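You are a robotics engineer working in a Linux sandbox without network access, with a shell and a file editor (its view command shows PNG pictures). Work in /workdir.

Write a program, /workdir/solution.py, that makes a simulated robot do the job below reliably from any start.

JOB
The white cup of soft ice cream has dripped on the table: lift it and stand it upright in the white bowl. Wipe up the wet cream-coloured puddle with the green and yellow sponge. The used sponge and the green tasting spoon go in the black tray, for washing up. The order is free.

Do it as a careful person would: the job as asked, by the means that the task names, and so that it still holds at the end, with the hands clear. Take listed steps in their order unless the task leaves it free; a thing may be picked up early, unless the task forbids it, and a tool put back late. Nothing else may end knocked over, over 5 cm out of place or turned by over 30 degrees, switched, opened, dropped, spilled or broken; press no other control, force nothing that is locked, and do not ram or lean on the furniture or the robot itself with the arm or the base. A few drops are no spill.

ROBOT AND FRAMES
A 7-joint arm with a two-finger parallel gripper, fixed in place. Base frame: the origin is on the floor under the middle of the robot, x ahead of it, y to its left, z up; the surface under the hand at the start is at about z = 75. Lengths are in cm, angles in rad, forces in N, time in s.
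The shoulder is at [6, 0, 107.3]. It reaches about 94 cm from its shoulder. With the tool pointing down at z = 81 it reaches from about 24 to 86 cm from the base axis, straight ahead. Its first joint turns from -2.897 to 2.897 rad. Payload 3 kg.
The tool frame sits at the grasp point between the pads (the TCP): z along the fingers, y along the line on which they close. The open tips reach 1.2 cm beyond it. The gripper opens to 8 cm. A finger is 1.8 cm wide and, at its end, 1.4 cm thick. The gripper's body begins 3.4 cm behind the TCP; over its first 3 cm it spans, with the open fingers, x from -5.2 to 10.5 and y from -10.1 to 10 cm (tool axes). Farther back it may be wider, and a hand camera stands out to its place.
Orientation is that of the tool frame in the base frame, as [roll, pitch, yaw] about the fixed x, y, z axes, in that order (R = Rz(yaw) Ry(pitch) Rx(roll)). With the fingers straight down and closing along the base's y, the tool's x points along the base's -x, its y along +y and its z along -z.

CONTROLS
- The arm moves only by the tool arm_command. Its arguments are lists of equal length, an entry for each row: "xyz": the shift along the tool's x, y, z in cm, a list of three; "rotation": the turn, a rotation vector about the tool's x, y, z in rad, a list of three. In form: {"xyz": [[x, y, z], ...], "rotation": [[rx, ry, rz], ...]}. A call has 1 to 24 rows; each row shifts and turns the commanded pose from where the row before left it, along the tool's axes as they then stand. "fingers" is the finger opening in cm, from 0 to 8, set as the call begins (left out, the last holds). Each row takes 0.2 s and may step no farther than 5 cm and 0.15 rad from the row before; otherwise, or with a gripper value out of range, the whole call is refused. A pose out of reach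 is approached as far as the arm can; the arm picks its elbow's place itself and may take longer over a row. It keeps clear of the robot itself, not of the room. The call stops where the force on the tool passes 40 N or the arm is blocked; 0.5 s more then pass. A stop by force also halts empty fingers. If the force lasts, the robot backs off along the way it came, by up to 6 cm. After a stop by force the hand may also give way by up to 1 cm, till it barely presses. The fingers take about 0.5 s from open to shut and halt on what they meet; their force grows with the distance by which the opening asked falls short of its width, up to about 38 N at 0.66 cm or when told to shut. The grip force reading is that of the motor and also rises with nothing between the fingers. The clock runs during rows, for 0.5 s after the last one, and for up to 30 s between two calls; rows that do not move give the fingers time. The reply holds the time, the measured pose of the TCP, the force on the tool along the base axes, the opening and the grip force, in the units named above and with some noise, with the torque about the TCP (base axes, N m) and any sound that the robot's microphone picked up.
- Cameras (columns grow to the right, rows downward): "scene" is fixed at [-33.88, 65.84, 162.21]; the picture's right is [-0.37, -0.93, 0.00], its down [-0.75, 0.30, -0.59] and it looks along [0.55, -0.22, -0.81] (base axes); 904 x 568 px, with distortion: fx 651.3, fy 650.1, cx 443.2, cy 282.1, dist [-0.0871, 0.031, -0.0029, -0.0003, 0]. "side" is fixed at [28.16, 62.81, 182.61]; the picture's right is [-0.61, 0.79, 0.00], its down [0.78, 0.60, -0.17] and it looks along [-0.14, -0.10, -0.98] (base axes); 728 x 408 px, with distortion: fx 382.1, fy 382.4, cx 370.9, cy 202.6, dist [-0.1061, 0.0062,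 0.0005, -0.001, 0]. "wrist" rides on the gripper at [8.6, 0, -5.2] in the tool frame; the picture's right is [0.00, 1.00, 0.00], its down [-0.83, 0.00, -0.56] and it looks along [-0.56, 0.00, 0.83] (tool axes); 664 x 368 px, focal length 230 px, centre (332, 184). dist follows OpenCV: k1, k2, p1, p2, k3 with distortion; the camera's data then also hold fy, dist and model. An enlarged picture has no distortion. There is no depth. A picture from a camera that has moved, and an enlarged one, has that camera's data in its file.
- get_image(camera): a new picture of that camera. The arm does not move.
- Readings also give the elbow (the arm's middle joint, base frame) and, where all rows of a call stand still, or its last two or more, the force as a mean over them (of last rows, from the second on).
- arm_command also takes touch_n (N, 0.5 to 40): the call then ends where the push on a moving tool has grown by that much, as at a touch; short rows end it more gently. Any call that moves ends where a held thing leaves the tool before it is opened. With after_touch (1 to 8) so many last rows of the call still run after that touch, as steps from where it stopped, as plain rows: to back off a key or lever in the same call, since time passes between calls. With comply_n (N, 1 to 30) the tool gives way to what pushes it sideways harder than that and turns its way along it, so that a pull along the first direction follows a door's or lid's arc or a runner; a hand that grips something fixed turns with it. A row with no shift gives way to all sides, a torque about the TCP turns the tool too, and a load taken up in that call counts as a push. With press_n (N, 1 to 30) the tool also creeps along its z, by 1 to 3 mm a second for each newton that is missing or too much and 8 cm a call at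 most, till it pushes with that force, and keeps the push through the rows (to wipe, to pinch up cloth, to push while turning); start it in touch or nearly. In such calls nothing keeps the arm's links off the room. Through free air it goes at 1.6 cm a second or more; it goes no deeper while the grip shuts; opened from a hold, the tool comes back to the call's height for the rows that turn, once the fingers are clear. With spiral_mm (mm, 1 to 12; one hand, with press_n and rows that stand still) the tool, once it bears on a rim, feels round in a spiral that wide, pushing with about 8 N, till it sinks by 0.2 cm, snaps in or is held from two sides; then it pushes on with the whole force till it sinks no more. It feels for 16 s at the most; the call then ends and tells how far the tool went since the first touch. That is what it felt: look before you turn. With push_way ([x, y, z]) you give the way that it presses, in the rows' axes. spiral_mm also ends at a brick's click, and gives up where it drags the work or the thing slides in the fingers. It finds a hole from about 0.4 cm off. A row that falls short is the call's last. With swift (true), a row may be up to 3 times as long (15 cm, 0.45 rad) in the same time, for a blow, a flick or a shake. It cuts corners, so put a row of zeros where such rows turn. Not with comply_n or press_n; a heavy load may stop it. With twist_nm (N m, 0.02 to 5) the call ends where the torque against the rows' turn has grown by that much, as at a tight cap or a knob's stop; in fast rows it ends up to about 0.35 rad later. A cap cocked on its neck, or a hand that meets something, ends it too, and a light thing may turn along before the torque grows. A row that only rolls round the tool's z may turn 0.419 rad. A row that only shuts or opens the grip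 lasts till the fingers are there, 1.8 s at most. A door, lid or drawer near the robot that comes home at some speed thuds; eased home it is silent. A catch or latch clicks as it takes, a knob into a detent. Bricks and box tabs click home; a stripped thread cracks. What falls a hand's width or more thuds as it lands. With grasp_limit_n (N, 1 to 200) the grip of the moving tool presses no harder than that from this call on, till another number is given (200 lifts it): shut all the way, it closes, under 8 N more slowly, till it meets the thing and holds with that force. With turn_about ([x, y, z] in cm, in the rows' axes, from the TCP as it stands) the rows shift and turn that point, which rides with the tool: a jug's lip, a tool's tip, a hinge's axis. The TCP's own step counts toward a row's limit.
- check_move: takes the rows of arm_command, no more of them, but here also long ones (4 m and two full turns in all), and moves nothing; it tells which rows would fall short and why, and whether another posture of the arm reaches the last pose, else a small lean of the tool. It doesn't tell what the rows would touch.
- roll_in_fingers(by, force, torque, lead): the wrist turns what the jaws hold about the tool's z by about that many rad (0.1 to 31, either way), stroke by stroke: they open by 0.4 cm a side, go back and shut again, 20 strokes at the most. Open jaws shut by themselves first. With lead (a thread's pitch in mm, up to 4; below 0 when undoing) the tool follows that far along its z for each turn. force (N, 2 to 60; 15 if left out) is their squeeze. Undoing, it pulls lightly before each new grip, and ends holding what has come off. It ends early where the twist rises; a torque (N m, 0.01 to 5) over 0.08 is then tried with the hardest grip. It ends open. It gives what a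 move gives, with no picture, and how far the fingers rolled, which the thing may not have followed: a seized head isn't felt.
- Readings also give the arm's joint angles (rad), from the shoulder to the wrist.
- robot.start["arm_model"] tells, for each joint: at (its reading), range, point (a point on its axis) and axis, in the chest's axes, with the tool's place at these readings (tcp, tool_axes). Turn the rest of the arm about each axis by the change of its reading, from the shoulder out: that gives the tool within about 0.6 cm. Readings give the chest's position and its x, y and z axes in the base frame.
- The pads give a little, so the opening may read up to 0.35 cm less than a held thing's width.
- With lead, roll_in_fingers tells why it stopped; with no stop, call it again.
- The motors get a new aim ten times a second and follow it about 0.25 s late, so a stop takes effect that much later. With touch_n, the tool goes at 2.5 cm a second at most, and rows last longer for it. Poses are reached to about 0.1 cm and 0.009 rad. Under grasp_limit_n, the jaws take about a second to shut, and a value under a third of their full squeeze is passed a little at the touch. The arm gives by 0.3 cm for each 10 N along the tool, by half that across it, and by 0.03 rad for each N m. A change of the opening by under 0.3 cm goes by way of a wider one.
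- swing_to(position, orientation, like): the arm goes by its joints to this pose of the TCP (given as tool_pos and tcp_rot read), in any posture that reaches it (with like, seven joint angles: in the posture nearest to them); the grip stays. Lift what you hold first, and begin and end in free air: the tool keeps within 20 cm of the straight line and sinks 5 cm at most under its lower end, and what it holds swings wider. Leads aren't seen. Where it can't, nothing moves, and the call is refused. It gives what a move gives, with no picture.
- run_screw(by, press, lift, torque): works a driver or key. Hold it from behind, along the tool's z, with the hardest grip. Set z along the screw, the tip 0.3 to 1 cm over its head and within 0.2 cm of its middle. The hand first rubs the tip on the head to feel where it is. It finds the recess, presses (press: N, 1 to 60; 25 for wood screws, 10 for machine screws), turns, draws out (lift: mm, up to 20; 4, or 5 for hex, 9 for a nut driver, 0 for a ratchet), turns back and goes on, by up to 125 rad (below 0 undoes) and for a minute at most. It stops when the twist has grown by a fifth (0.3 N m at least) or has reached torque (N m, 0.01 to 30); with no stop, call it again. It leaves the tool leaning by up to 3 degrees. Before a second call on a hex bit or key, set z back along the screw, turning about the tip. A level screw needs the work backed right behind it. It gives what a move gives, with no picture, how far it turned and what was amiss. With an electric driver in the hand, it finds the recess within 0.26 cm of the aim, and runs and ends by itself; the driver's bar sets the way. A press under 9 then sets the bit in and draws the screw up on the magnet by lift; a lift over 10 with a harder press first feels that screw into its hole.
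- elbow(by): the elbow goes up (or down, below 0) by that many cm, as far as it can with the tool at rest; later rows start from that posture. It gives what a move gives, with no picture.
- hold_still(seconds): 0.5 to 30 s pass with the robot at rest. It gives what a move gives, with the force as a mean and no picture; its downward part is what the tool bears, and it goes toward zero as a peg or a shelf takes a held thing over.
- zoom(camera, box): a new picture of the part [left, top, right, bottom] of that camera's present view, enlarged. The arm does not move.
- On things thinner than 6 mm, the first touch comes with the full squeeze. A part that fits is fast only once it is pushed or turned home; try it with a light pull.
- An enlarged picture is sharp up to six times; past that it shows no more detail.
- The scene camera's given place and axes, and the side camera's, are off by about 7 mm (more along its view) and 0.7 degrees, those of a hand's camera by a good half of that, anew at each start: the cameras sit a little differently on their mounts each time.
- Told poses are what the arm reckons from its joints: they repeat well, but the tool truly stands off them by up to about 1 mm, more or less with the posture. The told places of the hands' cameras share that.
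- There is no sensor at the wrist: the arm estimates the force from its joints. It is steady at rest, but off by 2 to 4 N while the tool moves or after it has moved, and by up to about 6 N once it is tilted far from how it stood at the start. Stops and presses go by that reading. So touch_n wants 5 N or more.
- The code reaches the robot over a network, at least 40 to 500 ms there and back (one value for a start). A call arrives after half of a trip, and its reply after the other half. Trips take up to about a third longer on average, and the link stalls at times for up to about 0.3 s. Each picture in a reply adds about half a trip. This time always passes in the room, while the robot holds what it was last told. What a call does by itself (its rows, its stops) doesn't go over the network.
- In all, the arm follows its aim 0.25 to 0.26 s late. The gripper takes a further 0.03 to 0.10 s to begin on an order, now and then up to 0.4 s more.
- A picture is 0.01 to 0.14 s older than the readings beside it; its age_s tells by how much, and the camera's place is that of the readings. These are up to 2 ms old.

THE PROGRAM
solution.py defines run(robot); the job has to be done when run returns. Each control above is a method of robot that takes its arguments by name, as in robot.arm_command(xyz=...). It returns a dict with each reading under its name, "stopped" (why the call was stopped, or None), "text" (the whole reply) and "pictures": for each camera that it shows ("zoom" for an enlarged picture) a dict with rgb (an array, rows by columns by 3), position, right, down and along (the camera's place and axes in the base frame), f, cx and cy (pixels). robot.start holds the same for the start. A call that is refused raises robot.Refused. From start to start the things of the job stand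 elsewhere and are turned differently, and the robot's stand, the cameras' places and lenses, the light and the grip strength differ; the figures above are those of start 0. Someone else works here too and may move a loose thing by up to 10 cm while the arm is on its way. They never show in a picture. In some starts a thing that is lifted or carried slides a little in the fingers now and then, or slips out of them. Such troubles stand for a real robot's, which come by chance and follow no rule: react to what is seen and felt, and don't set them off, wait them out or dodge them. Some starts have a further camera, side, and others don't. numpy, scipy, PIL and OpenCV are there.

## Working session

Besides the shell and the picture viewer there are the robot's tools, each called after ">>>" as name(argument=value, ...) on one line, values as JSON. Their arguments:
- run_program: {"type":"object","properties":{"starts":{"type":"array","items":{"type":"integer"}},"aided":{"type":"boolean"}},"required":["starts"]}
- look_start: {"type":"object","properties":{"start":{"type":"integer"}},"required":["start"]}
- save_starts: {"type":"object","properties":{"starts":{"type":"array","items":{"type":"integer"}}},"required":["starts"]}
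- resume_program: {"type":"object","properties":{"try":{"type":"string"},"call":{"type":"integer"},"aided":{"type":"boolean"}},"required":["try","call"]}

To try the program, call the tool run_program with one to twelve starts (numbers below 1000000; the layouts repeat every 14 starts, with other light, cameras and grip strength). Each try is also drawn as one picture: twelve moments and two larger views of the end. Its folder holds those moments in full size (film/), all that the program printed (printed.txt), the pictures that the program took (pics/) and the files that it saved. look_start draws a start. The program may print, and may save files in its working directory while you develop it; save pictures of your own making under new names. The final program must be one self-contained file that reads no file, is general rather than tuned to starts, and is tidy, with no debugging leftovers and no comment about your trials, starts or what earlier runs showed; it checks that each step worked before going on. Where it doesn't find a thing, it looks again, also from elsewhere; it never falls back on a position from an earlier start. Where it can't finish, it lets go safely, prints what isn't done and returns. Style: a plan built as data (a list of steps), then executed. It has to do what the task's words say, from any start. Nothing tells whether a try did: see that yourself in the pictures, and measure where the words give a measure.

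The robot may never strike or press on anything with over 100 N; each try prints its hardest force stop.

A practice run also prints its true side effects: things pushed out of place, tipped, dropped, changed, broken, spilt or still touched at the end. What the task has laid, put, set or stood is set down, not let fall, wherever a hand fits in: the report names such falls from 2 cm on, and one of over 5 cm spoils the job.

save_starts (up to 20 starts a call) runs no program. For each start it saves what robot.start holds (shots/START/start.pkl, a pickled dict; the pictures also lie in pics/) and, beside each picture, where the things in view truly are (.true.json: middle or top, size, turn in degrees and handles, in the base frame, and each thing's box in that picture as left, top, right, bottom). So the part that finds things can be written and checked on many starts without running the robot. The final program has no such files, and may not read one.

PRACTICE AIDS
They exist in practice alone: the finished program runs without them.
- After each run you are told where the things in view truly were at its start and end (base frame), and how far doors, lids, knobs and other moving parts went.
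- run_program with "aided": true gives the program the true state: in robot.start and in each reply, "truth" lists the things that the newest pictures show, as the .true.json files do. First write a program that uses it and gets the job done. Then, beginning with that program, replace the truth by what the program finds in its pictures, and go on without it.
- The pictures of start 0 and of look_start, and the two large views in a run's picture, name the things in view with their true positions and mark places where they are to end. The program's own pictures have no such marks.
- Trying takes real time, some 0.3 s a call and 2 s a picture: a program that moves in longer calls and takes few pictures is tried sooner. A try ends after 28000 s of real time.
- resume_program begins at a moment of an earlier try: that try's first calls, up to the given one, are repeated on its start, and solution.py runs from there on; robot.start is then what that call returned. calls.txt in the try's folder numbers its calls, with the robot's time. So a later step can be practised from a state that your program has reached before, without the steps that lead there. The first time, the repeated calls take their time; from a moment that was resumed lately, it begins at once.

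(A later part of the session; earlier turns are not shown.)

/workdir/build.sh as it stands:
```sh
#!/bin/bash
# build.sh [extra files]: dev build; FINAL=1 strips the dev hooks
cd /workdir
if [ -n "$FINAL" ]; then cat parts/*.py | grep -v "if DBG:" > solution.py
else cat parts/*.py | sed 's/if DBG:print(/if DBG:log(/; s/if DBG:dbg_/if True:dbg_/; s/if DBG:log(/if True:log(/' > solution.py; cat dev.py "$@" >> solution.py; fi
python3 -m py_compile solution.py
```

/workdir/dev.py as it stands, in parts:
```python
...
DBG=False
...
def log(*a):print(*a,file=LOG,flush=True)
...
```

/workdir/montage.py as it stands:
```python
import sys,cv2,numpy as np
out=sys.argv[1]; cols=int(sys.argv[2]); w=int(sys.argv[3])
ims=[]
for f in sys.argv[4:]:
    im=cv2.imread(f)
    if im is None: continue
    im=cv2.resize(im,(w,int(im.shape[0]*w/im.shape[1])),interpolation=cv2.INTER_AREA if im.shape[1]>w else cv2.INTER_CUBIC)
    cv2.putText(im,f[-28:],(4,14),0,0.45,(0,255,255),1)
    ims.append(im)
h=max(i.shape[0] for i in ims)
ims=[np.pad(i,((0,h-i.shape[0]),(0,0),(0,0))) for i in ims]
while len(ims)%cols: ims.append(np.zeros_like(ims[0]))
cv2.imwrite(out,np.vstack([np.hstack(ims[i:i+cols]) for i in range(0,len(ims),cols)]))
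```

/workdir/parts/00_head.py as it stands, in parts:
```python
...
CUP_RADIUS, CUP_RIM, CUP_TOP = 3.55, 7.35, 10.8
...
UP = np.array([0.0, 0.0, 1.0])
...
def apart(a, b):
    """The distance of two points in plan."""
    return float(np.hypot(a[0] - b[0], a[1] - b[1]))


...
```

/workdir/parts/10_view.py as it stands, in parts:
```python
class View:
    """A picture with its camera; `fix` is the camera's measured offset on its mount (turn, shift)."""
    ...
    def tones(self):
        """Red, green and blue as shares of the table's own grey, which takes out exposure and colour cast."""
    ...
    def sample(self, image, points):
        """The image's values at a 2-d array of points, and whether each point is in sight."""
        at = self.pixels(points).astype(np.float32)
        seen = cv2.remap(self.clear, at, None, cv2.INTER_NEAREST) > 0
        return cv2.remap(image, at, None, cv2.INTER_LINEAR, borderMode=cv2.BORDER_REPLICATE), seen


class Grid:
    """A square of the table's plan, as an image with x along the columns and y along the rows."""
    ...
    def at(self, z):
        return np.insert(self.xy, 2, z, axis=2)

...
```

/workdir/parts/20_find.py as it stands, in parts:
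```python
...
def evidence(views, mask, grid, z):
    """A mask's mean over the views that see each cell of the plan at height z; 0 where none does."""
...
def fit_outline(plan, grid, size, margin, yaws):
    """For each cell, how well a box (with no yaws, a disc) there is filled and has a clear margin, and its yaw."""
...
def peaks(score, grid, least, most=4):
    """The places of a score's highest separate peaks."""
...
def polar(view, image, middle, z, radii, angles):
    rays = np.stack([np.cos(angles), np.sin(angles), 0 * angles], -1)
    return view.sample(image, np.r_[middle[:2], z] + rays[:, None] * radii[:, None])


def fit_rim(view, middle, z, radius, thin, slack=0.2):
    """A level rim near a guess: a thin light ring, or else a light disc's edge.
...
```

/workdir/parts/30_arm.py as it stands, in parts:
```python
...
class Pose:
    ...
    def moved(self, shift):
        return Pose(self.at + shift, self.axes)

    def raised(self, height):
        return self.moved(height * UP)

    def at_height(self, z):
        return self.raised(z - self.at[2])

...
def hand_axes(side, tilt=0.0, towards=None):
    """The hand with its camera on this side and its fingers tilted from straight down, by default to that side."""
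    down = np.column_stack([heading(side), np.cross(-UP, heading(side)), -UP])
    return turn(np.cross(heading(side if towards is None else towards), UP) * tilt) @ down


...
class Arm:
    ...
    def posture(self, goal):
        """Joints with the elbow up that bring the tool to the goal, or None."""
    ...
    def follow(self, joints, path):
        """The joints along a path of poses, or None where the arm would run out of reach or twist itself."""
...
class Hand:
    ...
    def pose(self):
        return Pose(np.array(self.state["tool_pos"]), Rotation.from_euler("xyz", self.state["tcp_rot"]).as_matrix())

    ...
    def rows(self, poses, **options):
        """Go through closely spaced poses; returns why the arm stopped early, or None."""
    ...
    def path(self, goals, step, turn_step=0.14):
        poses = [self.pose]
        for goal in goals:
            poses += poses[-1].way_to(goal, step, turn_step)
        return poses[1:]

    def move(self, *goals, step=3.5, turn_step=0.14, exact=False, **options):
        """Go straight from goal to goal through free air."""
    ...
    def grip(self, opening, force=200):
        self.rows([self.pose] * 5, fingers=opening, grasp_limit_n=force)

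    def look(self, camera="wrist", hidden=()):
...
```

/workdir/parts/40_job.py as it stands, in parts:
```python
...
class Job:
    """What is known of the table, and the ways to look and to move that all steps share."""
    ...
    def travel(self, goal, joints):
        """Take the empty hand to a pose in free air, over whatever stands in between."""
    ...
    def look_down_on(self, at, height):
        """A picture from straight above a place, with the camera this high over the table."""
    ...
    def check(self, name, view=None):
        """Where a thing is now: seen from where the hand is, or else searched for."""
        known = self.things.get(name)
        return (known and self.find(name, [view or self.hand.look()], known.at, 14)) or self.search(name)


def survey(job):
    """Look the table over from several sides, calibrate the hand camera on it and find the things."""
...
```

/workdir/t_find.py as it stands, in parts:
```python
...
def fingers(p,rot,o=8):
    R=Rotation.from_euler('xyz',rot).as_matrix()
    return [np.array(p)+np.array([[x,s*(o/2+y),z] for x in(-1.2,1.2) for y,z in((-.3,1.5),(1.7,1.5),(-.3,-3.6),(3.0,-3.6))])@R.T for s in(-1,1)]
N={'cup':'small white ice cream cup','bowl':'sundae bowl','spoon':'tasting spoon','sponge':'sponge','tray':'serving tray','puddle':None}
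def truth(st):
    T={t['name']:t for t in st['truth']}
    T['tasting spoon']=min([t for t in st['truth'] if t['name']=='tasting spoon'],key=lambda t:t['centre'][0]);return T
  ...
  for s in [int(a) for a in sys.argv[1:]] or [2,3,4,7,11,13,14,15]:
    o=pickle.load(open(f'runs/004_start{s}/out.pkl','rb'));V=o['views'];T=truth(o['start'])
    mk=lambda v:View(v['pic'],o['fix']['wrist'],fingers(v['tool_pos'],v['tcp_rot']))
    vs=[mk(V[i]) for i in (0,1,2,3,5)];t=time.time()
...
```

View /workdir/v/a.png

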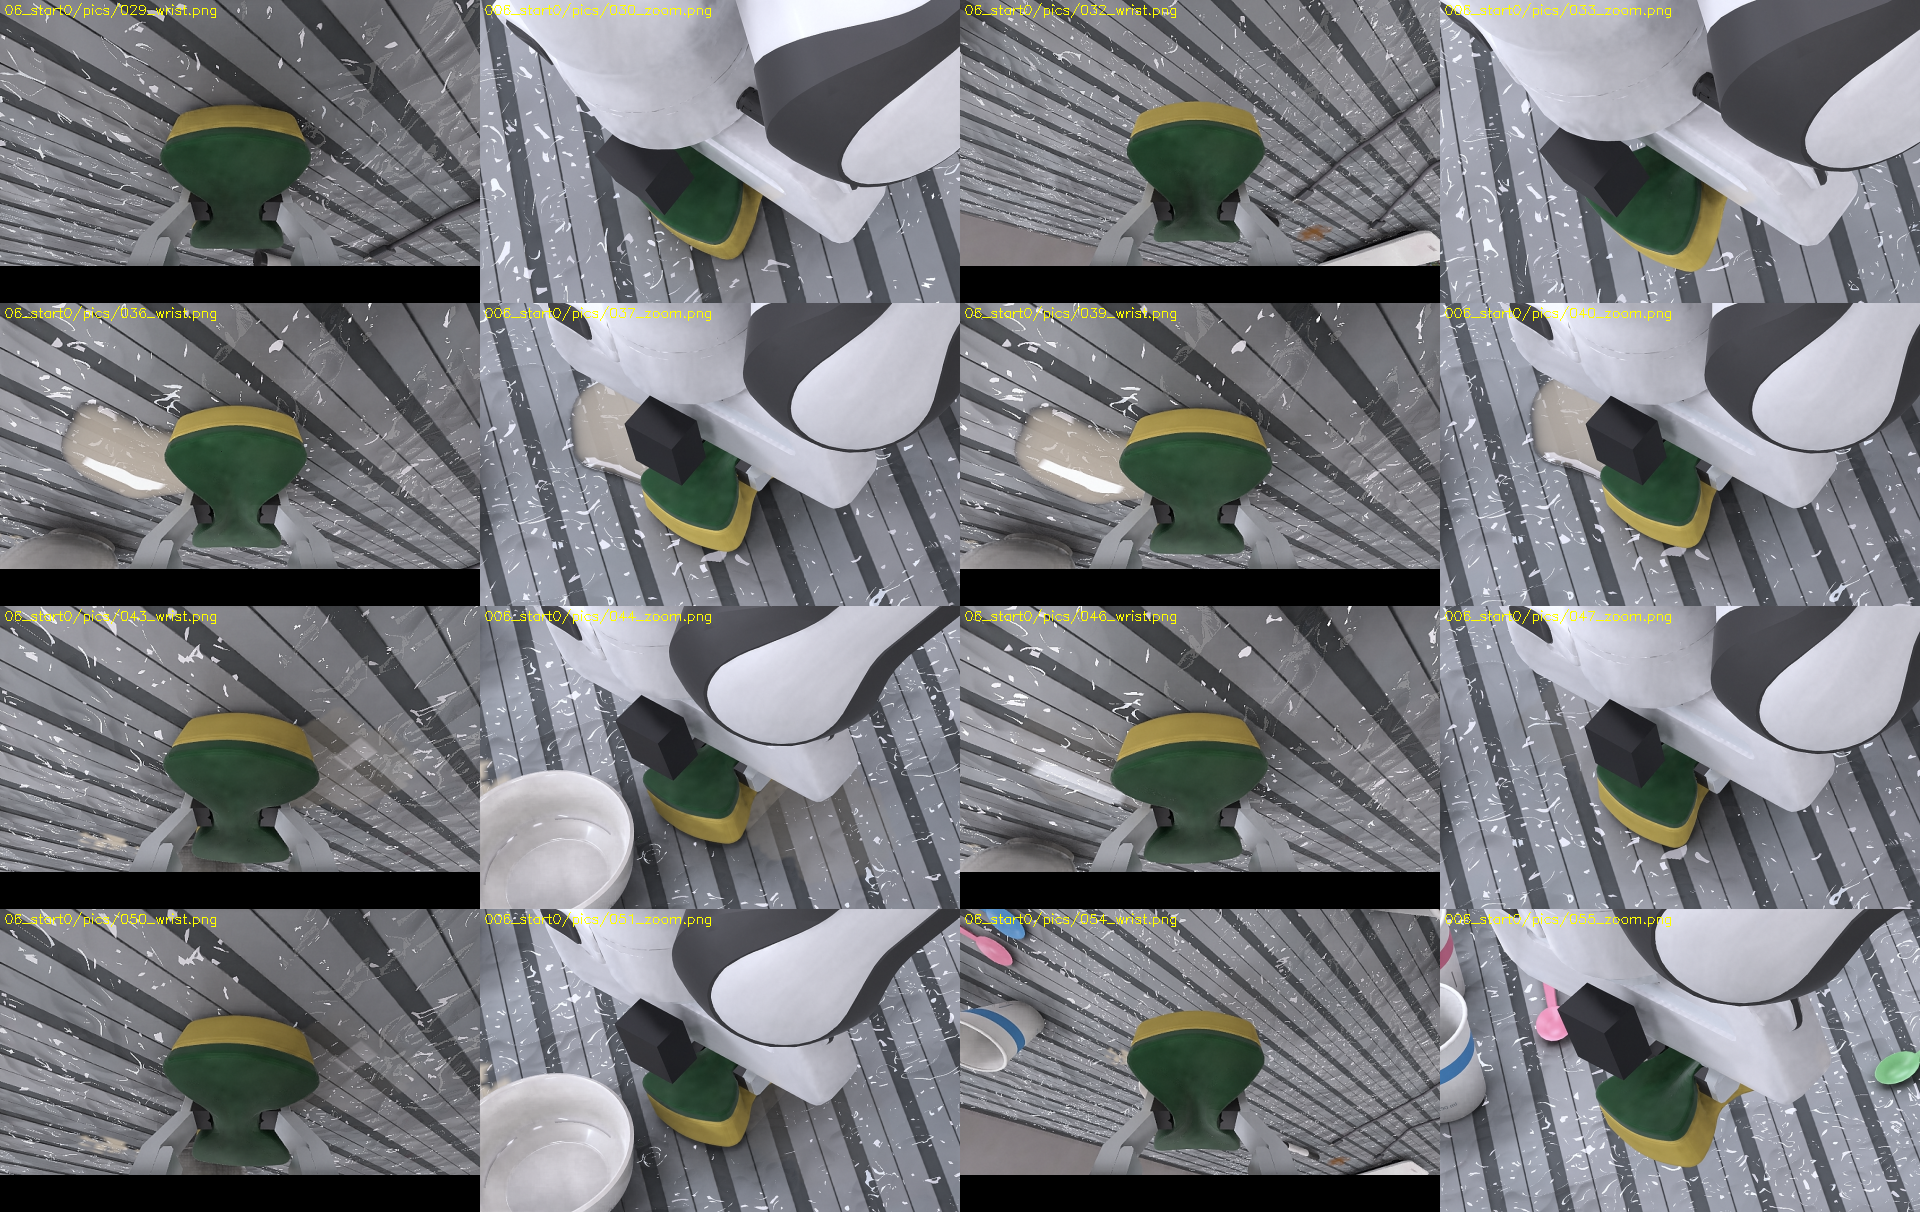

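```bash
cd /workdir && R=runs/006_start0/pics; python3 montage.py v/a.png 2 900 $R/043_wrist.png $R/046_wrist.png $R/050_wrist.png $R/054_wrist.png; cat runs/006_start0/calls.txt | tail -28 | tr '\n' ';'; cat runs/006_start0/printed.txt
```

```text
18 33.1 s arm_command;19 34.1 s arm_command;20 34.4 s get_image;21 34.8 s zoom;22 39.8 s arm_command;23 40.1 s get_image;24 40.5 s zoom;25 42.3 s arm_command;26 42.6 s get_image;27 43.0 s zoom;28 46.9 s arm_command;29 47.2 s get_image;30 47.6 s zoom;31 50.2 s arm_command;32 50.5 s get_image;33 50.9 s zoom;34 54.9 s arm_command;35 55.2 s get_image;36 55.6 s zoom;37 59.4 s arm_command;38 59.7 s get_image;39 60.1 s zoom;40 63.9 s arm_command;41 64.2 s get_image;42 64.6 s zoom;43 66.5 s arm_command;44 66.8 s get_image;45 67.3 s zoom;
```

View /workdir/v/a.png

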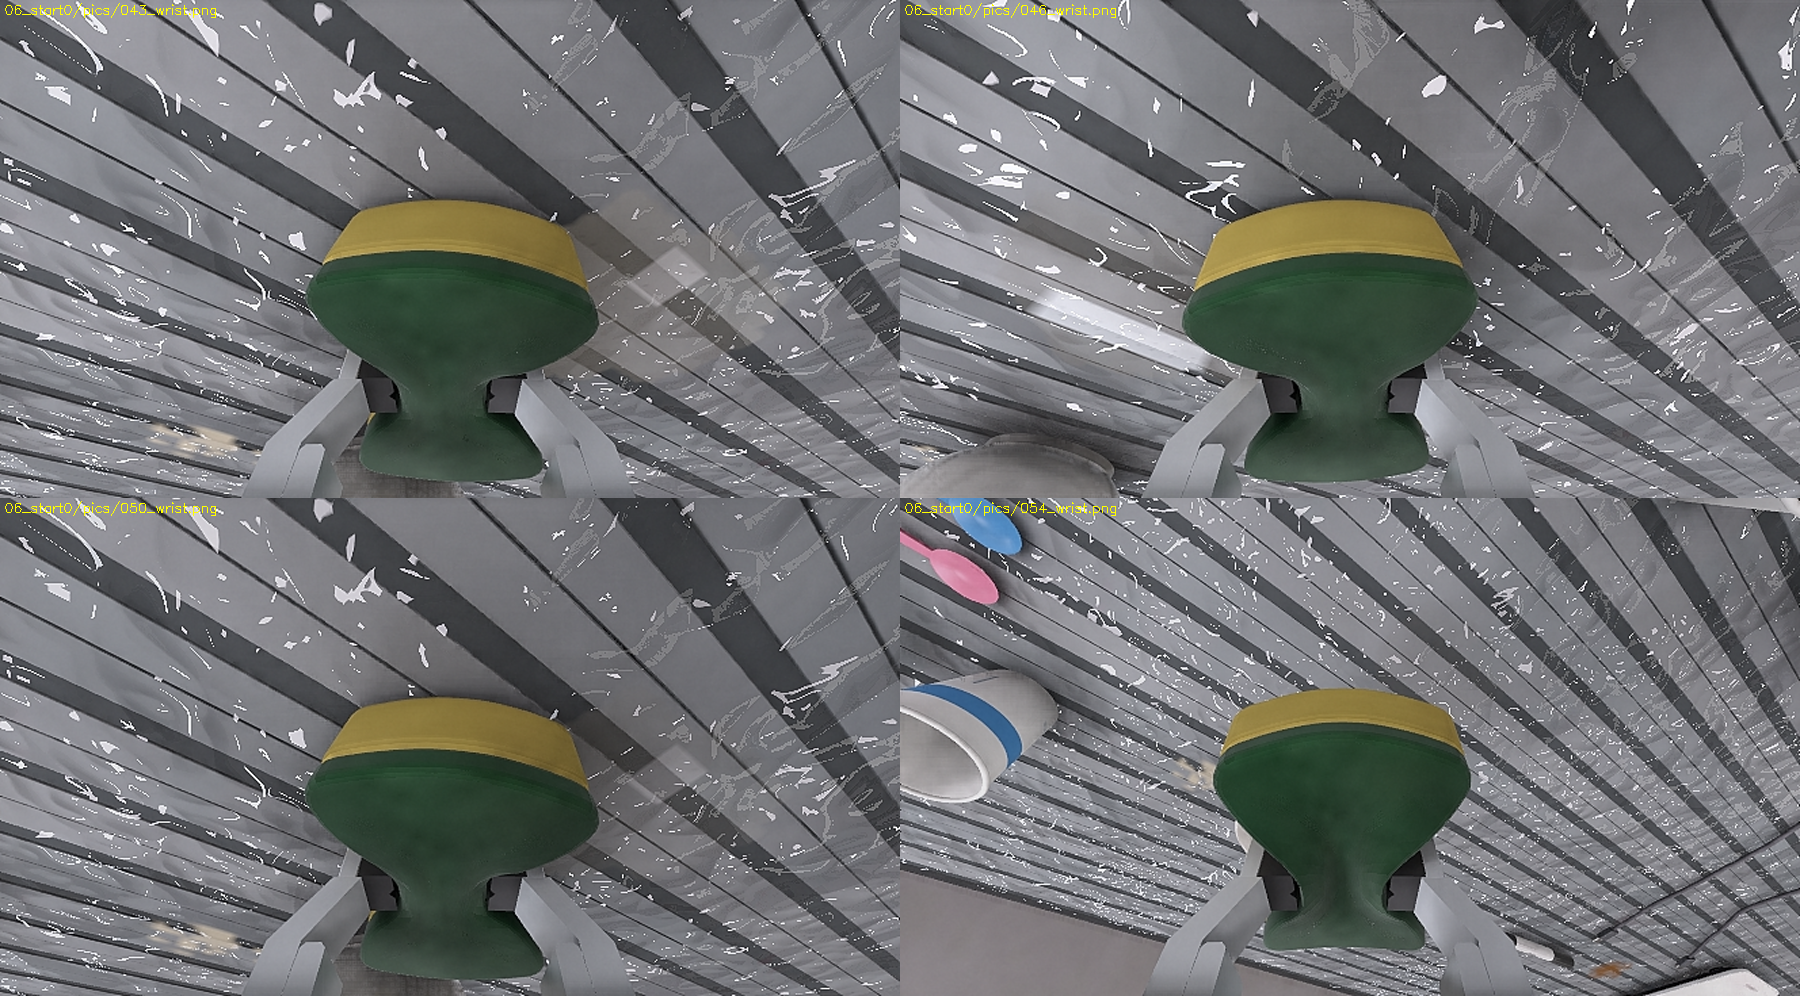

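```bash
cd /workdir && cat > e.py <<'EOF'
def run(robot):
    job=Job(robot);survey(job);hand=job.hand
    pud=job.things['puddle']
    sp=job.check('sponge',job.look_down_on(job.things['sponge'].at,26))
    for side in (sp.yaw,sp.yaw+np.pi):
        g=Pose(sp.at+2.6*UP,hand_axes(side));q=job.arm.posture(g);log('side',side,q)
        if q is not None and abs(q[6]+0.8)<1.7:break
    job.travel(g.raised(8),job.arm.follow(q,[g.raised(8)])[-1])
    sp=job.check('sponge');g=Pose(sp.at+2.6*UP,g.axes)
    hand.move(g,step=2,exact=True)
    hand.grip(0,9)
    hand.move(g.raised(8),step=2)
    ax=g.axes
    a=Pose(pud.at+2.6*UP+ax[:,1]*7,ax);b=a.moved(-14*ax[:,1])
    eye=Pose(pud.at+9*UP-ax[:,0]*10,ax)
    views=[]
    hand.move(hand.pose.at_height(90),a.at_height(90),eye,exact=True);views.append(hand.look().picture)
    for k in range(8):
        hand.move(a.raised(3),a.raised(0.1),step=2)
        hand.rows([hand.pose]*4,press_n=6)
        p=hand.pose;hand.rows(hand.path([p.moved(b.at-a.at)],1.0),press_n=6);a,b=b,a
        hand.move(hand.pose.raised(5),eye,exact=True);views.append(hand.look().picture)
    pickle.dump(dict(views=views,fix=hand.camera_fix,pud=(pud.at,pud.points)),open('out.pkl','wb'))
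EOF
./build.sh e.py
```

```text
(no output)
```

>>> run_program(starts=[0], aided=true)

```text
start 0: the program ran to its end; ended at 133 s after 69 calls; force stops 0; side effects: sponge is still touched; picture: runs/007_start0/film.png
truly, at the start (base frame, cm): small white ice cream cup middle [28.4, 47.3, 80.4], turned -133.0 degrees; sundae bowl middle [31.1, 80.0, 77.3], turned -39.0 degrees; tasting spoon middle [46.0, 52.3, 75.2], turned 113.0 degrees; serving tray middle [9.7, 33.8, 75.8], turned -177.0 degrees; sponge middle [4.5, 75.6, 76.6]; upper right head knob middle [64.3, -3.9, 103.8], turned to 0.0 degrees (shut 0.0, open 180.0); reset key middle [54.2, -7.7, 114.8], slid to -0.0 (shut 0.0, open 0.2); lower right head knob middle [64.3, -3.9, 94.7], turned to 0.0 degrees (shut 0.0, open 180.0); vanilla lever middle [69.5, 1.5, 111.0], turned to -0.0 degrees (shut 0.0, open 40.0); firm key middle [56.5, -7.7, 114.8], slid to -0.0 (shut 0.0, open 0.2); soft key middle [58.8, -7.7, 114.8], slid to -0.0 (shut 0.0, open 0.2)
truly, at the end (base frame, cm): small white ice cream cup middle [28.4, 47.3, 80.4], turned -133.0 degrees; sundae bowl middle [31.1, 80.0, 77.3], turned -39.0 degrees; tasting spoon middle [46.0, 52.3, 75.2], turned 113.0 degrees; serving tray middle [9.7, 33.8, 75.8], turned -177.0 degrees; sponge middle [23.8, 72.6, 82.8]; blue striped paper cup middle [54.0, 84.5, 78.6], turned -30.0 degrees; tasting spoon middle [60.3, 72.9, 75.2], turned -179.0 degrees; tasting spoon middle [61.1, 76.5, 75.2], turned 177.0 degrees; marker pen middle [-12.0, 85.0, 75.9], turned -175.0 degrees; data lead plug middle [-16.5, 77.2, 75.3], turned 105.0 degrees; pink striped paper cup middle [64.0, 84.5, 78.6], turned -80.0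 degrees
truly, parts that move: upper right head knob turns from 0 (shut) to 180 (open) degrees: 0 at the start, 0 to 0 on the way, 0 at the end; reset key slides from 0 (shut) to 2 (open) mm: -0 at the start, -0 to -0 on the way, -0 at the end; lower right head knob turns from 0 (shut) to 180 (open) degrees: 0 at the start, 0 to 0 on the way, 0 at the end; vanilla lever turns from 0 (shut) to 40 (open) degrees: -0 at the start, -0 to -0 on the way, -0 at the end; firm key slides from 0 (shut) to 2 (open) mm: -0 at the start, -0 to -0 on the way, -0 at the end; soft key slides from 0 (shut) to 2 (open) mm: -0 at the start, -0 to -0 on the way, -0 at the end
```

```bash
cd /workdir && grep 'press_n\|fingers' runs/007_start0/log.txt | cut -c1-240 | tail -18; cat > t_wipe.py <<'EOF'
import pickle,sys
exec(''.join(open('parts/'+f).read() for f in ('00_head.py','10_view.py','20_find.py')));DBG=False
o=pickle.load(open(sys.argv[1]+'/out.pkl','rb'));at,pts=o['pud'];g=Grid(at,10,0.05);ims=[]
for p in o['views']:
    v=View(p,o['fix']);rgb,_=v.sample(v.rgb,g.at(75.));w,_=v.sample(v.warmth,g.at(75.))
    r=np.linalg.norm(g.xy-at[:2],axis=2);print(np.median(w[r<3]).round(4),np.median(w[(r>5.5)&(r<7)]).round(4))
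    ims.append(np.vstack([rgb[...,::-1],cv2.cvtColor(np.clip(cv2.GaussianBlur(w,(0,0),3)*1500+100,0,255).astype(np.uint8),cv2.COLOR_GRAY2BGR)]))
cv2.imwrite('v/a.png',cv2.resize(np.hstack(ims),None,fx=.53,fy=.53,interpolation=cv2.INTER_AREA))
EOF
python3 t_wipe.py runs/007_start0
```

```text
  3.0 [21.21, 46.49, 107.94] q [0.9, -0.2, 0.3, 2.2, 0.1, 1.1, 1.2] F [0.3, -0.6, -0.5] o 8.0 0.2 {'fingers': 8.0}  cup[28.4, 47.3, 80.4]t0y-133.0 bowl[31.1, 80.0, 77.3]t0y-39.0 spoon[46.0, 52.3, 75.2]t0y113.0 tray[9.7, 33.8, 75.8]t0y-177.0
 34.0 [4.58, 75.59, 77.64] q [1.6, 1.1, 0.0, 1.2, -0.0, 0.9, -0.6] F [-0.3, 1.2, 1.8] o 4.53 5.7 {'fingers': 0, 'grasp_limit_n': 9}  sponge[4.6, 75.7, 76.6]tNoneyNone[75.4, 75.4, 75.4, 75.4] mean force: [-0.33, 1.1, 0.81]
 45.2 [24.22, 60.19, 77.54] q [1.3, 0.7, -0.0, 1.9, 0.0, 0.6, -0.9] F [-0.4, 0.8, 3.4] o 4.39 6.4 {'press_n': 6}  sponge[24.2, 60.2, 76.6]tNoneyNone[75.4, 75.3, 75.3, 75.4] mean force: [-0.01, 0.87, 3.41]
 49.0 [35.25, 68.54, 77.11] q [1.2, 1.0, -0.0, 1.2, 0.0, 0.9, -1.0] F [-4.7, -2.2, 4.1] o 4.39 6.4 {'press_n': 6}  sponge[35.0, 68.5, 76.6]tNoneyNone[75.5, 77.8, 77.8, 75.5]
 56.7 [35.4, 68.48, 77.46] q [1.2, 1.0, 0.0, 1.3, -0.0, 0.9, -1.0] F [-0.8, -0.1, 3.3] o 4.39 5.8 {'press_n': 6}  sponge[35.4, 68.5, 76.6]tNoneyNone[75.4, 75.3, 75.3, 75.4] mean force: [-0.44, -0.25, 2.91]
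 60.5 [24.37, 60.33, 77.14] q [1.3, 0.7, 0.0, 1.9, -0.0, 0.6, -0.9] F [5.1, 3.5, 5.5] o 4.39 6.3 {'press_n': 6}  sponge[24.6, 60.5, 76.6]tNoneyNone[77.8, 75.5, 75.5, 77.8]
 68.1 [24.25, 60.23, 77.47] q [1.2, 0.7, 0.0, 1.9, -0.0, 0.6, -0.9] F [-0.3, 0.7, 3.7] o 4.39 6.2 {'press_n': 6}  sponge[24.2, 60.3, 76.6]tNoneyNone[75.4, 75.3, 75.3, 75.4] mean force: [0.32, 0.92, 2.88]
 72.0 [35.27, 68.52, 77.08] q [1.1, 1.0, 0.1, 1.2, -0.1, 0.9, -1.0] F [-4.4, -1.2, 5.6] o 4.39 6.6 {'press_n': 6}  sponge[35.0, 68.5, 76.6]tNoneyNone[75.4, 77.8, 77.9, 75.5]
 79.7 [35.46, 68.59, 77.44] q [1.1, 1.0, 0.1, 1.3, -0.1, 0.9, -1.0] F [-0.7, 0.8, 4.1] o 4.39 6.1 {'press_n': 6}  sponge[35.4, 68.7, 76.6]tNoneyNone[75.3, 75.3, 75.3, 75.3] mean force: [-0.47, 1.02, 2.81]
 83.5 [24.49, 60.36, 77.07] q [1.2, 0.7, 0.1, 1.9, -0.1, 0.6, -0.9] F [5.2, 3.1, 5.7] o 4.39 6.2 {'press_n': 6}  sponge[24.7, 60.6, 76.6]tNoneyNone[77.8, 75.5, 75.5, 77.8]
 91.1 [24.19, 60.22, 77.44] q [1.2, 0.7, 0.1, 1.9, -0.1, 0.6, -0.9] F [0.0, 1.0, 4.1] o 4.39 6.0 {'press_n': 6}  sponge[24.1, 60.3, 76.6]tNoneyNone[75.4, 75.3, 75.3, 75.4] mean force: [-0.18, 1.02, 2.87]
 94.9 [35.2, 68.49, 77.05] q [1.1, 1.0, 0.1, 1.3, -0.1, 0.9, -1.0] F [-3.3, -1.4, 5.5] o 4.39 6.5 {'press_n': 6}  sponge[35.0, 68.5, 76.6]tNoneyNone[75.4, 77.8, 77.8, 75.5]
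102.6 [35.42, 68.53, 77.37] q [1.1, 1.0, 0.1, 1.3, -0.1, 0.9, -1.0] F [-1.0, 1.1, 3.5] o 4.39 6.4 {'press_n': 6}  sponge[35.4, 68.6, 76.6]tNoneyNone[75.3, 75.3, 75.4, 75.3] mean force: [-0.78, 1.3, 2.84]
106.4 [24.39, 60.38, 76.98] q [1.2, 0.7, 0.1, 1.9, -0.1, 0.6, -0.8] F [6.4, 4.2, 5.6] o 4.42 7.0 {'press_n': 6}  sponge[24.6, 60.6, 76.6]tNoneyNone[77.8, 75.5, 75.5, 77.8]
114.2 [24.15, 60.24, 77.38] q [1.2, 0.7, 0.1, 1.9, -0.1, 0.6, -0.8] F [0.4, 1.1, 4.0] o 4.39 6.4 {'press_n': 6}  sponge[24.1, 60.3, 76.6]tNoneyNone[75.3, 75.3, 75.3, 75.3] mean force: [0.21, 0.18, 2.89]
118.0 [35.18, 68.55, 77.01] q [1.1, 1.0, 0.1, 1.2, -0.1, 0.9, -1.0] F [-3.2, -2.1, 5.4] o 4.39 6.4 {'press_n': 6}  sponge[35.0, 68.5, 76.6]tNoneyNone[75.4, 77.8, 77.8, 75.5]
125.8 [35.44, 68.58, 77.51] q [1.1, 1.0, 0.1, 1.3, -0.2, 0.9, -1.0] F [-0.7, 1.3, 3.1] o 4.39 5.8 {'press_n': 6}  sponge[35.4, 68.7, 76.6]tNoneyNone[75.3, 75.3, 75.4, 75.4] mean force: [-0.67, 1.26, 3.04]
129.6 [24.42, 60.41, 77.03] q [1.1, 0.7, 0.2, 1.9, -0.2, 0.6, -0.8] F [3.8, 3.2, 6.1] o 4.39 6.1 {'press_n': 6}  sponge[24.6, 60.6, 76.6]tNoneyNone[77.8, 75.4, 75.5, 77.8]
0.1249 -0.0029
0.0232 -0.0027
0.0054 -0.004
0.0025 -0.0038
0.0019 -0.003
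0.0017 -0.0027
0.002 -0.0041
0.0011 -0.0047
0.0011 -0.0043
```

View /workdir/v/a.png

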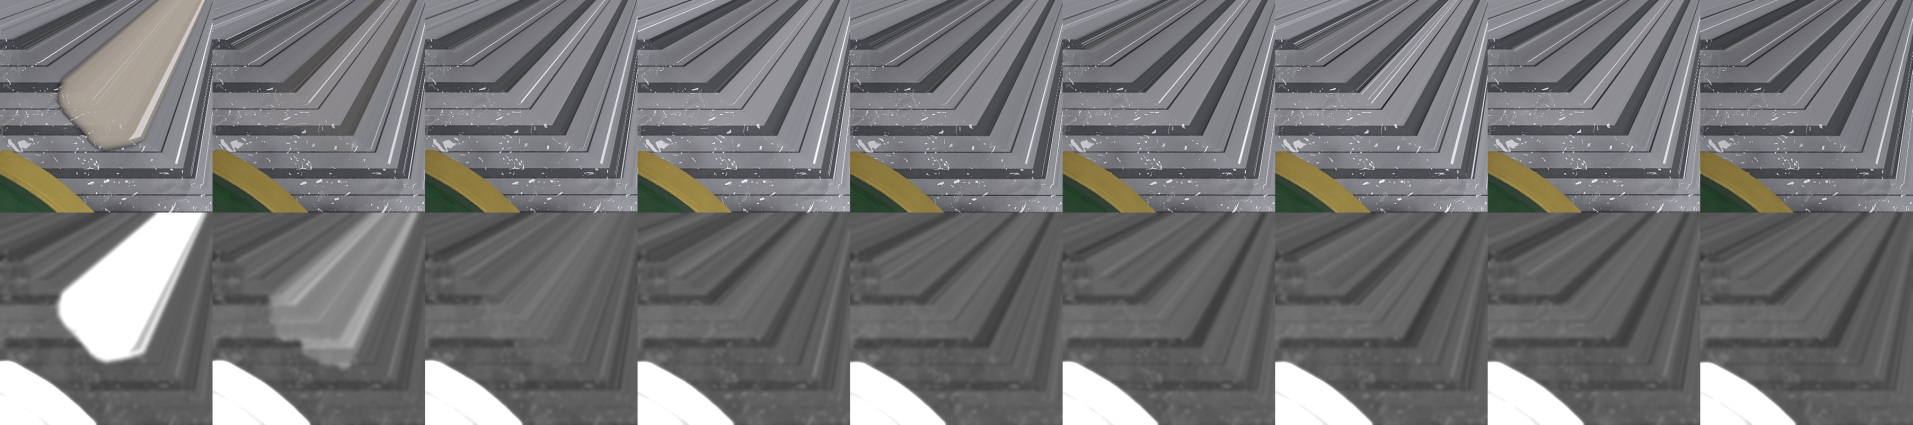

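```bash
cd /workdir
cat > t_cup2.py <<'EOF'
from t_find import *
def stats(view,m,r,z):
    ang=np.linspace(0,2*np.pi,90,endpoint=False)
    L,seen=polar(view,view.tones[1],m,z,r+np.linspace(-.5,.5,21),ang)
    ridge=L[:,8:13].max(1)-L[:,2:9].min(1)
    W,_=polar(view,view.warmth,m,z,np.r_[np.linspace(0.3,2.6,10),r],ang)
    D,_=polar(view,view.tones[1],m,z,np.linspace(0.3,2.6,20),ang)
    return f'ridge {np.median(ridge):.2f} wring/win {np.median(W[:,-1]):.3f}/{np.median(W[:,:-1]):.3f} iqr {np.subtract(*np.percentile(D,[75,25]))/np.median(D):.3f}'
for s in [2,3,4,7,11,13,14,15]:
    o=pickle.load(open(f'runs/004_start{s}/out.pkl','rb'));V=o['views'];T=truth(o['start']);c=T[N['cup']]['centre']
    mk=lambda v:View(v['pic'],o['fix']['wrist'],fingers(v['tool_pos'],v['tcp_rot']))
    for v in V:
        if v['cam']!='wrist' or v['pic']['rgb'].shape[1]<600 or 'zoom' in v['tag']:continue
        vw=mk(v);grid=Grid([27,60],36,.3)
        score,_=fit_outline(evidence([vw],'cream',grid,75+CUP_RIM+.9),grid,(5.4,5.4),(1.2,2.4),None)
        for g in peaks(score,grid,.3):
            m,r,sh=fit_rim(vw,g,75+CUP_RIM,CUP_RADIUS,True)
            ok=apart(m,c)<1.2
            if (ok and sh<.85) or (sh>.5 and not ok):print(s,v['tag'][:8],'CUP ' if ok else 'else',round(sh,2),round(r,2),stats(vw,m,r,75+CUP_RIM))
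            elif ok and v['tag'][0:5]=='small':print(s,'close','CUP ',round(sh,2),round(r,2),stats(vw,m,r,75+CUP_RIM))
EOF
python3 t_cup2.py
```

```text
2 s1 else 0.61 3.44 ridge 0.03 wring/win 0.006/0.116 iqr 0.041
2 s2 CUP  0.44 3.56 ridge 0.02 wring/win -0.015/0.067 iqr 0.040
2 s3 CUP  0.77 3.56 ridge 0.10 wring/win 0.007/0.034 iqr 0.041
2 s4 else 0.68 3.6 ridge 0.08 wring/win -0.000/0.127 iqr 0.038
2 sundae b else 0.62 3.64 ridge 0.09 wring/win 0.004/0.125 iqr 0.032
2 close CUP  0.94 3.55 ridge 0.35 wring/win -0.024/-0.028 iqr 0.004
2 small wh else 0.53 3.46 ridge 0.04 wring/win -0.002/0.089 iqr 0.034
2 tasting  else 0.69 3.44 ridge 0.04 wring/win -0.018/0.076 iqr 0.038
2 serving  CUP  0.67 3.56 ridge 0.34 wring/win -0.013/0.078 iqr 0.125
3 s0 CUP  0.57 3.57 ridge 0.08 wring/win 0.060/0.168 iqr 0.204
3 s1 else 0.58 3.69 ridge 0.07 wring/win 0.004/0.118 iqr 0.088
3 s3 CUP  0.34 3.49 ridge 0.03 wring/win 0.051/0.164 iqr 0.180
3 s4 else 0.78 3.48 ridge 0.10 wring/win 0.001/0.127 iqr 0.035
3 s4 CUP  0.8 3.56 ridge 0.49 wring/win 0.043/0.167 iqr 0.272
3 sundae b CUP  0.43 3.56 ridge 0.09 wring/win 0.035/0.168 iqr 0.303
3 close CUP  0.98 3.55 ridge 0.55 wring/win 0.035/0.159 iqr 0.162
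3 small wh else 0.62 3.59 ridge 0.06 wring/win 0.002/0.113 iqr 0.160
4 s0 CUP  0.57 3.62 ridge 0.12 wring/win 0.044/0.165 iqr 0.227
4 s1 else 0.6 3.86 ridge 0.04 wring/win 0.002/0.116 iqr 0.059
4 s3 CUP  0.74 3.53 ridge 0.11 wring/win 0.050/0.163 iqr 0.153
4 s4 else 0.57 3.61 ridge 0.11 wring/win 0.001/0.122 iqr 0.039
4 s4 CUP  0.38 3.69 ridge 0.21 wring/win 0.023/0.160 iqr 0.615
4 sundae b else 0.51 3.63 ridge 0.07 wring/win -0.003/0.124 iqr 0.037
4 close CUP  0.98 3.52 ridge 0.38 wring/win 0.040/0.154 iqr 0.149
4 small wh else 0.71 3.75 ridge 0.11 wring/win 0.001/0.121 iqr 0.040
4 serving  CUP  0.8 3.52 ridge 0.33 wring/win 0.043/0.167 iqr 0.211
4 serving  else 0.54 3.36 ridge 0.04 wring/win 0.005/0.119 iqr 0.047
7 s0 CUP  0.53 3.62 ridge 0.07 wring/win 0.073/0.158 iqr 0.171
7 s1 else 0.53 3.85 ridge 0.02 wring/win 0.002/0.116 iqr 0.061
7 s1 CUP  0.74 3.58 ridge 0.20 wring/win 0.056/0.154 iqr 0.176
7 s1 else 0.57 3.63 ridge 0.07 wring/win -0.004/0.159 iqr 0.167
7 s4 else 0.63 3.62 ridge 0.09 wring/win -0.001/0.120 iqr 0.034
7 sundae b else 0.52 3.75 ridge 0.06 wring/win -0.001/0.124 iqr 0.035
7 sundae b CUP  0.58 3.5 ridge 0.45 wring/win 0.038/0.171 iqr 0.303
7 close CUP  0.99 3.53 ridge 0.48 wring/win 0.037/0.152 iqr 0.110
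7 small wh else 0.54 3.82 ridge 0.07 wring/win -0.003/0.120 iqr 0.033
11 s0 CUP  0.8 3.55 ridge 0.17 wring/win 0.041/0.153 iqr 0.239
11 s1 else 0.52 3.31 ridge 0.03 wring/win 0.078/0.127 iqr 0.046
11 s2 else 0.66 3.44 ridge 0.08 wring/win 0.011/0.135 iqr 0.038
11 s2 CUP  0.38 3.61 ridge 0.48 wring/win 0.028/0.160 iqr 0.228
11 s4 else 0.66 3.69 ridge 0.10 wring/win -0.003/0.131 iqr 0.033
11 s4 CUP  0.47 3.66 ridge 0.31 wring/win 0.013/0.170 iqr 0.212
11 sundae b else 0.58 3.63 ridge 0.10 wring/win 0.001/0.133 iqr 0.033
11 close CUP  0.98 3.53 ridge 0.50 wring/win 0.033/0.160 iqr 0.158
11 small wh else 0.62 3.44 ridge 0.04 wring/win 0.046/0.131 iqr 0.043
11 serving  CUP  0.81 3.57 ridge 0.42 wring/win 0.036/0.151 iqr 0.254
11 serving  else 0.54 3.35 ridge 0.00 wring/win 0.076/0.128 iqr 0.100
13 s1 CUP  0.8 3.55 ridge 0.35 wring/win 0.053/0.170 iqr 0.215
13 s1 else 0.61 3.81 ridge 0.07 wring/win 0.009/0.119 iqr 0.058
13 s4 CUP  0.84 3.55 ridge 0.51 wring/win 0.043/0.167 iqr 0.220
13 s4 else 0.71 3.46 ridge 0.11 wring/win 0.006/0.125 iqr 0.035
13 close CUP  0.99 3.58 ridge 0.61 wring/win 0.034/0.165 iqr 0.201
13 small wh else 0.71 3.56 ridge 0.07 wring/win -0.001/0.086 iqr 0.309
13 tasting  else 0.52 3.66 ridge 0.02 wring/win 0.006/0.120 iqr 0.101
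13 tasting  CUP  0.36 3.74 ridge 0.04 wring/win 0.029/0.166 iqr 0.272
13 sponge else 0.6 3.62 ridge 0.09 wring/win 0.006/0.123 iqr 0.052
13 sponge CUP  0.47 3.56 ridge 0.25 wring/win 0.039/0.151 iqr 1.018
13 serving  CUP  0.84 3.61 ridge 0.40 wring/win 0.042/0.170 iqr 0.214
14 s1 else 0.54 3.84 ridge 0.04 wring/win 0.001/0.114 iqr 0.068
14 s2 CUP  0.59 3.55 ridge 0.37 wring/win 0.039/0.159 iqr 0.126
14 s4 else 0.68 3.55 ridge 0.08 wring/win 0.003/0.121 iqr 0.039
14 s4 CUP  0.57 3.49 ridge 0.54 wring/win 0.045/0.169 iqr 0.215
14 sundae b else 0.57 3.64 ridge 0.07 wring/win -0.002/0.122 iqr 0.039
14 close CUP  0.99 3.55 ridge 0.49 wring/win 0.039/0.158 iqr 0.144
14 small wh else 0.63 3.73 ridge 0.08 wring/win -0.001/0.120 iqr 0.038
14 tasting  else 0.54 3.68 ridge 0.07 wring/win -0.001/0.103 iqr 0.233
14 tasting  CUP  0.38 3.53 ridge 0.09 wring/win 0.030/0.157 iqr 0.540
15 s0 CUP  0.68 3.6 ridge 0.09 wring/win 0.062/0.162 iqr 0.189
15 s1 else 0.54 3.55 ridge 0.03 wring/win 0.024/0.119 iqr 0.061
15 s3 CUP  0.67 3.54 ridge 0.17 wring/win 0.055/0.157 iqr 0.159
15 s4 else 0.61 3.63 ridge 0.10 wring/win 0.001/0.124 iqr 0.039
15 s4 CUP  0.37 3.41 ridge 0.01 wring/win 0.026/0.121 iqr 0.193
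15 sundae b else 0.62 3.45 ridge 0.06 wring/win -0.002/0.123 iqr 0.034
15 close CUP  0.98 3.56 ridge 0.55 wring/win 0.046/0.137 iqr 0.136
15 small wh else 0.67 3.6 ridge 0.10 wring/win 0.001/0.118 iqr 0.209
15 sponge else 0.54 3.54 ridge 0.12 wring/win 0.000/0.094 iqr 0.254
15 serving  else 0.59 3.43 ridge 0.05 wring/win 0.001/0.114 iqr 0.212
```

```bash
cd /workdir && cat > t_oth.py <<'EOF'
from t_find import *
ims=[]
for s in [2,3,4,7,11,13,14,15]:
    o=pickle.load(open(f'runs/004_start{s}/out.pkl','rb'));V=o['views'];T=truth(o['start'])
    mk=lambda v:View(v['pic'],o['fix']['wrist'],fingers(v['tool_pos'],v['tcp_rot']))
    vs=[mk(V[i]) for i in (0,1,2,3,5)];grid=Grid([32,62],45,.3)
    e=evidence(vs,'white',grid,75+6.5)
    im=cv2.cvtColor(((e+1)*127).astype(np.uint8),cv2.COLOR_GRAY2BGR)
    for t in o['start']['truth']:
        if 'cup' in t['name'] or 'bowl' in t['name']:cv2.circle(im,tuple(((np.array(t['centre'][:2])-grid.corner)/.3).astype(int).tolist()),12,(0,0,255),1)
    ims.append(im)
    if s==2:print([(t['name'],t['centre'],t.get('size')) for t in o['start']['truth'] if 'moves' not in t])
cv2.imwrite('v/a.png',cv2.resize(np.vstack([np.hstack(ims[:4]),np.hstack(ims[4:])]),None,fx=1.3,fy=1.3))
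EOF
python3 t_oth.py
```

```text
[('small white ice cream cup', [30.3, 45.5, 80.4], [6.9, 6.9, 10.8]), ('sundae bowl', [45.2, 80.6, 77.3], [11.0, 10.7, 4.6]), ('tasting spoon', [42.4, 33.3, 75.2], [10.8, 2.5, 0.5]), ('serving tray', [13.2, 53.5, 75.8], [16.0, 25.0, 1.6]), ('sponge', [21.3, 75.1, 76.6], None)]
```

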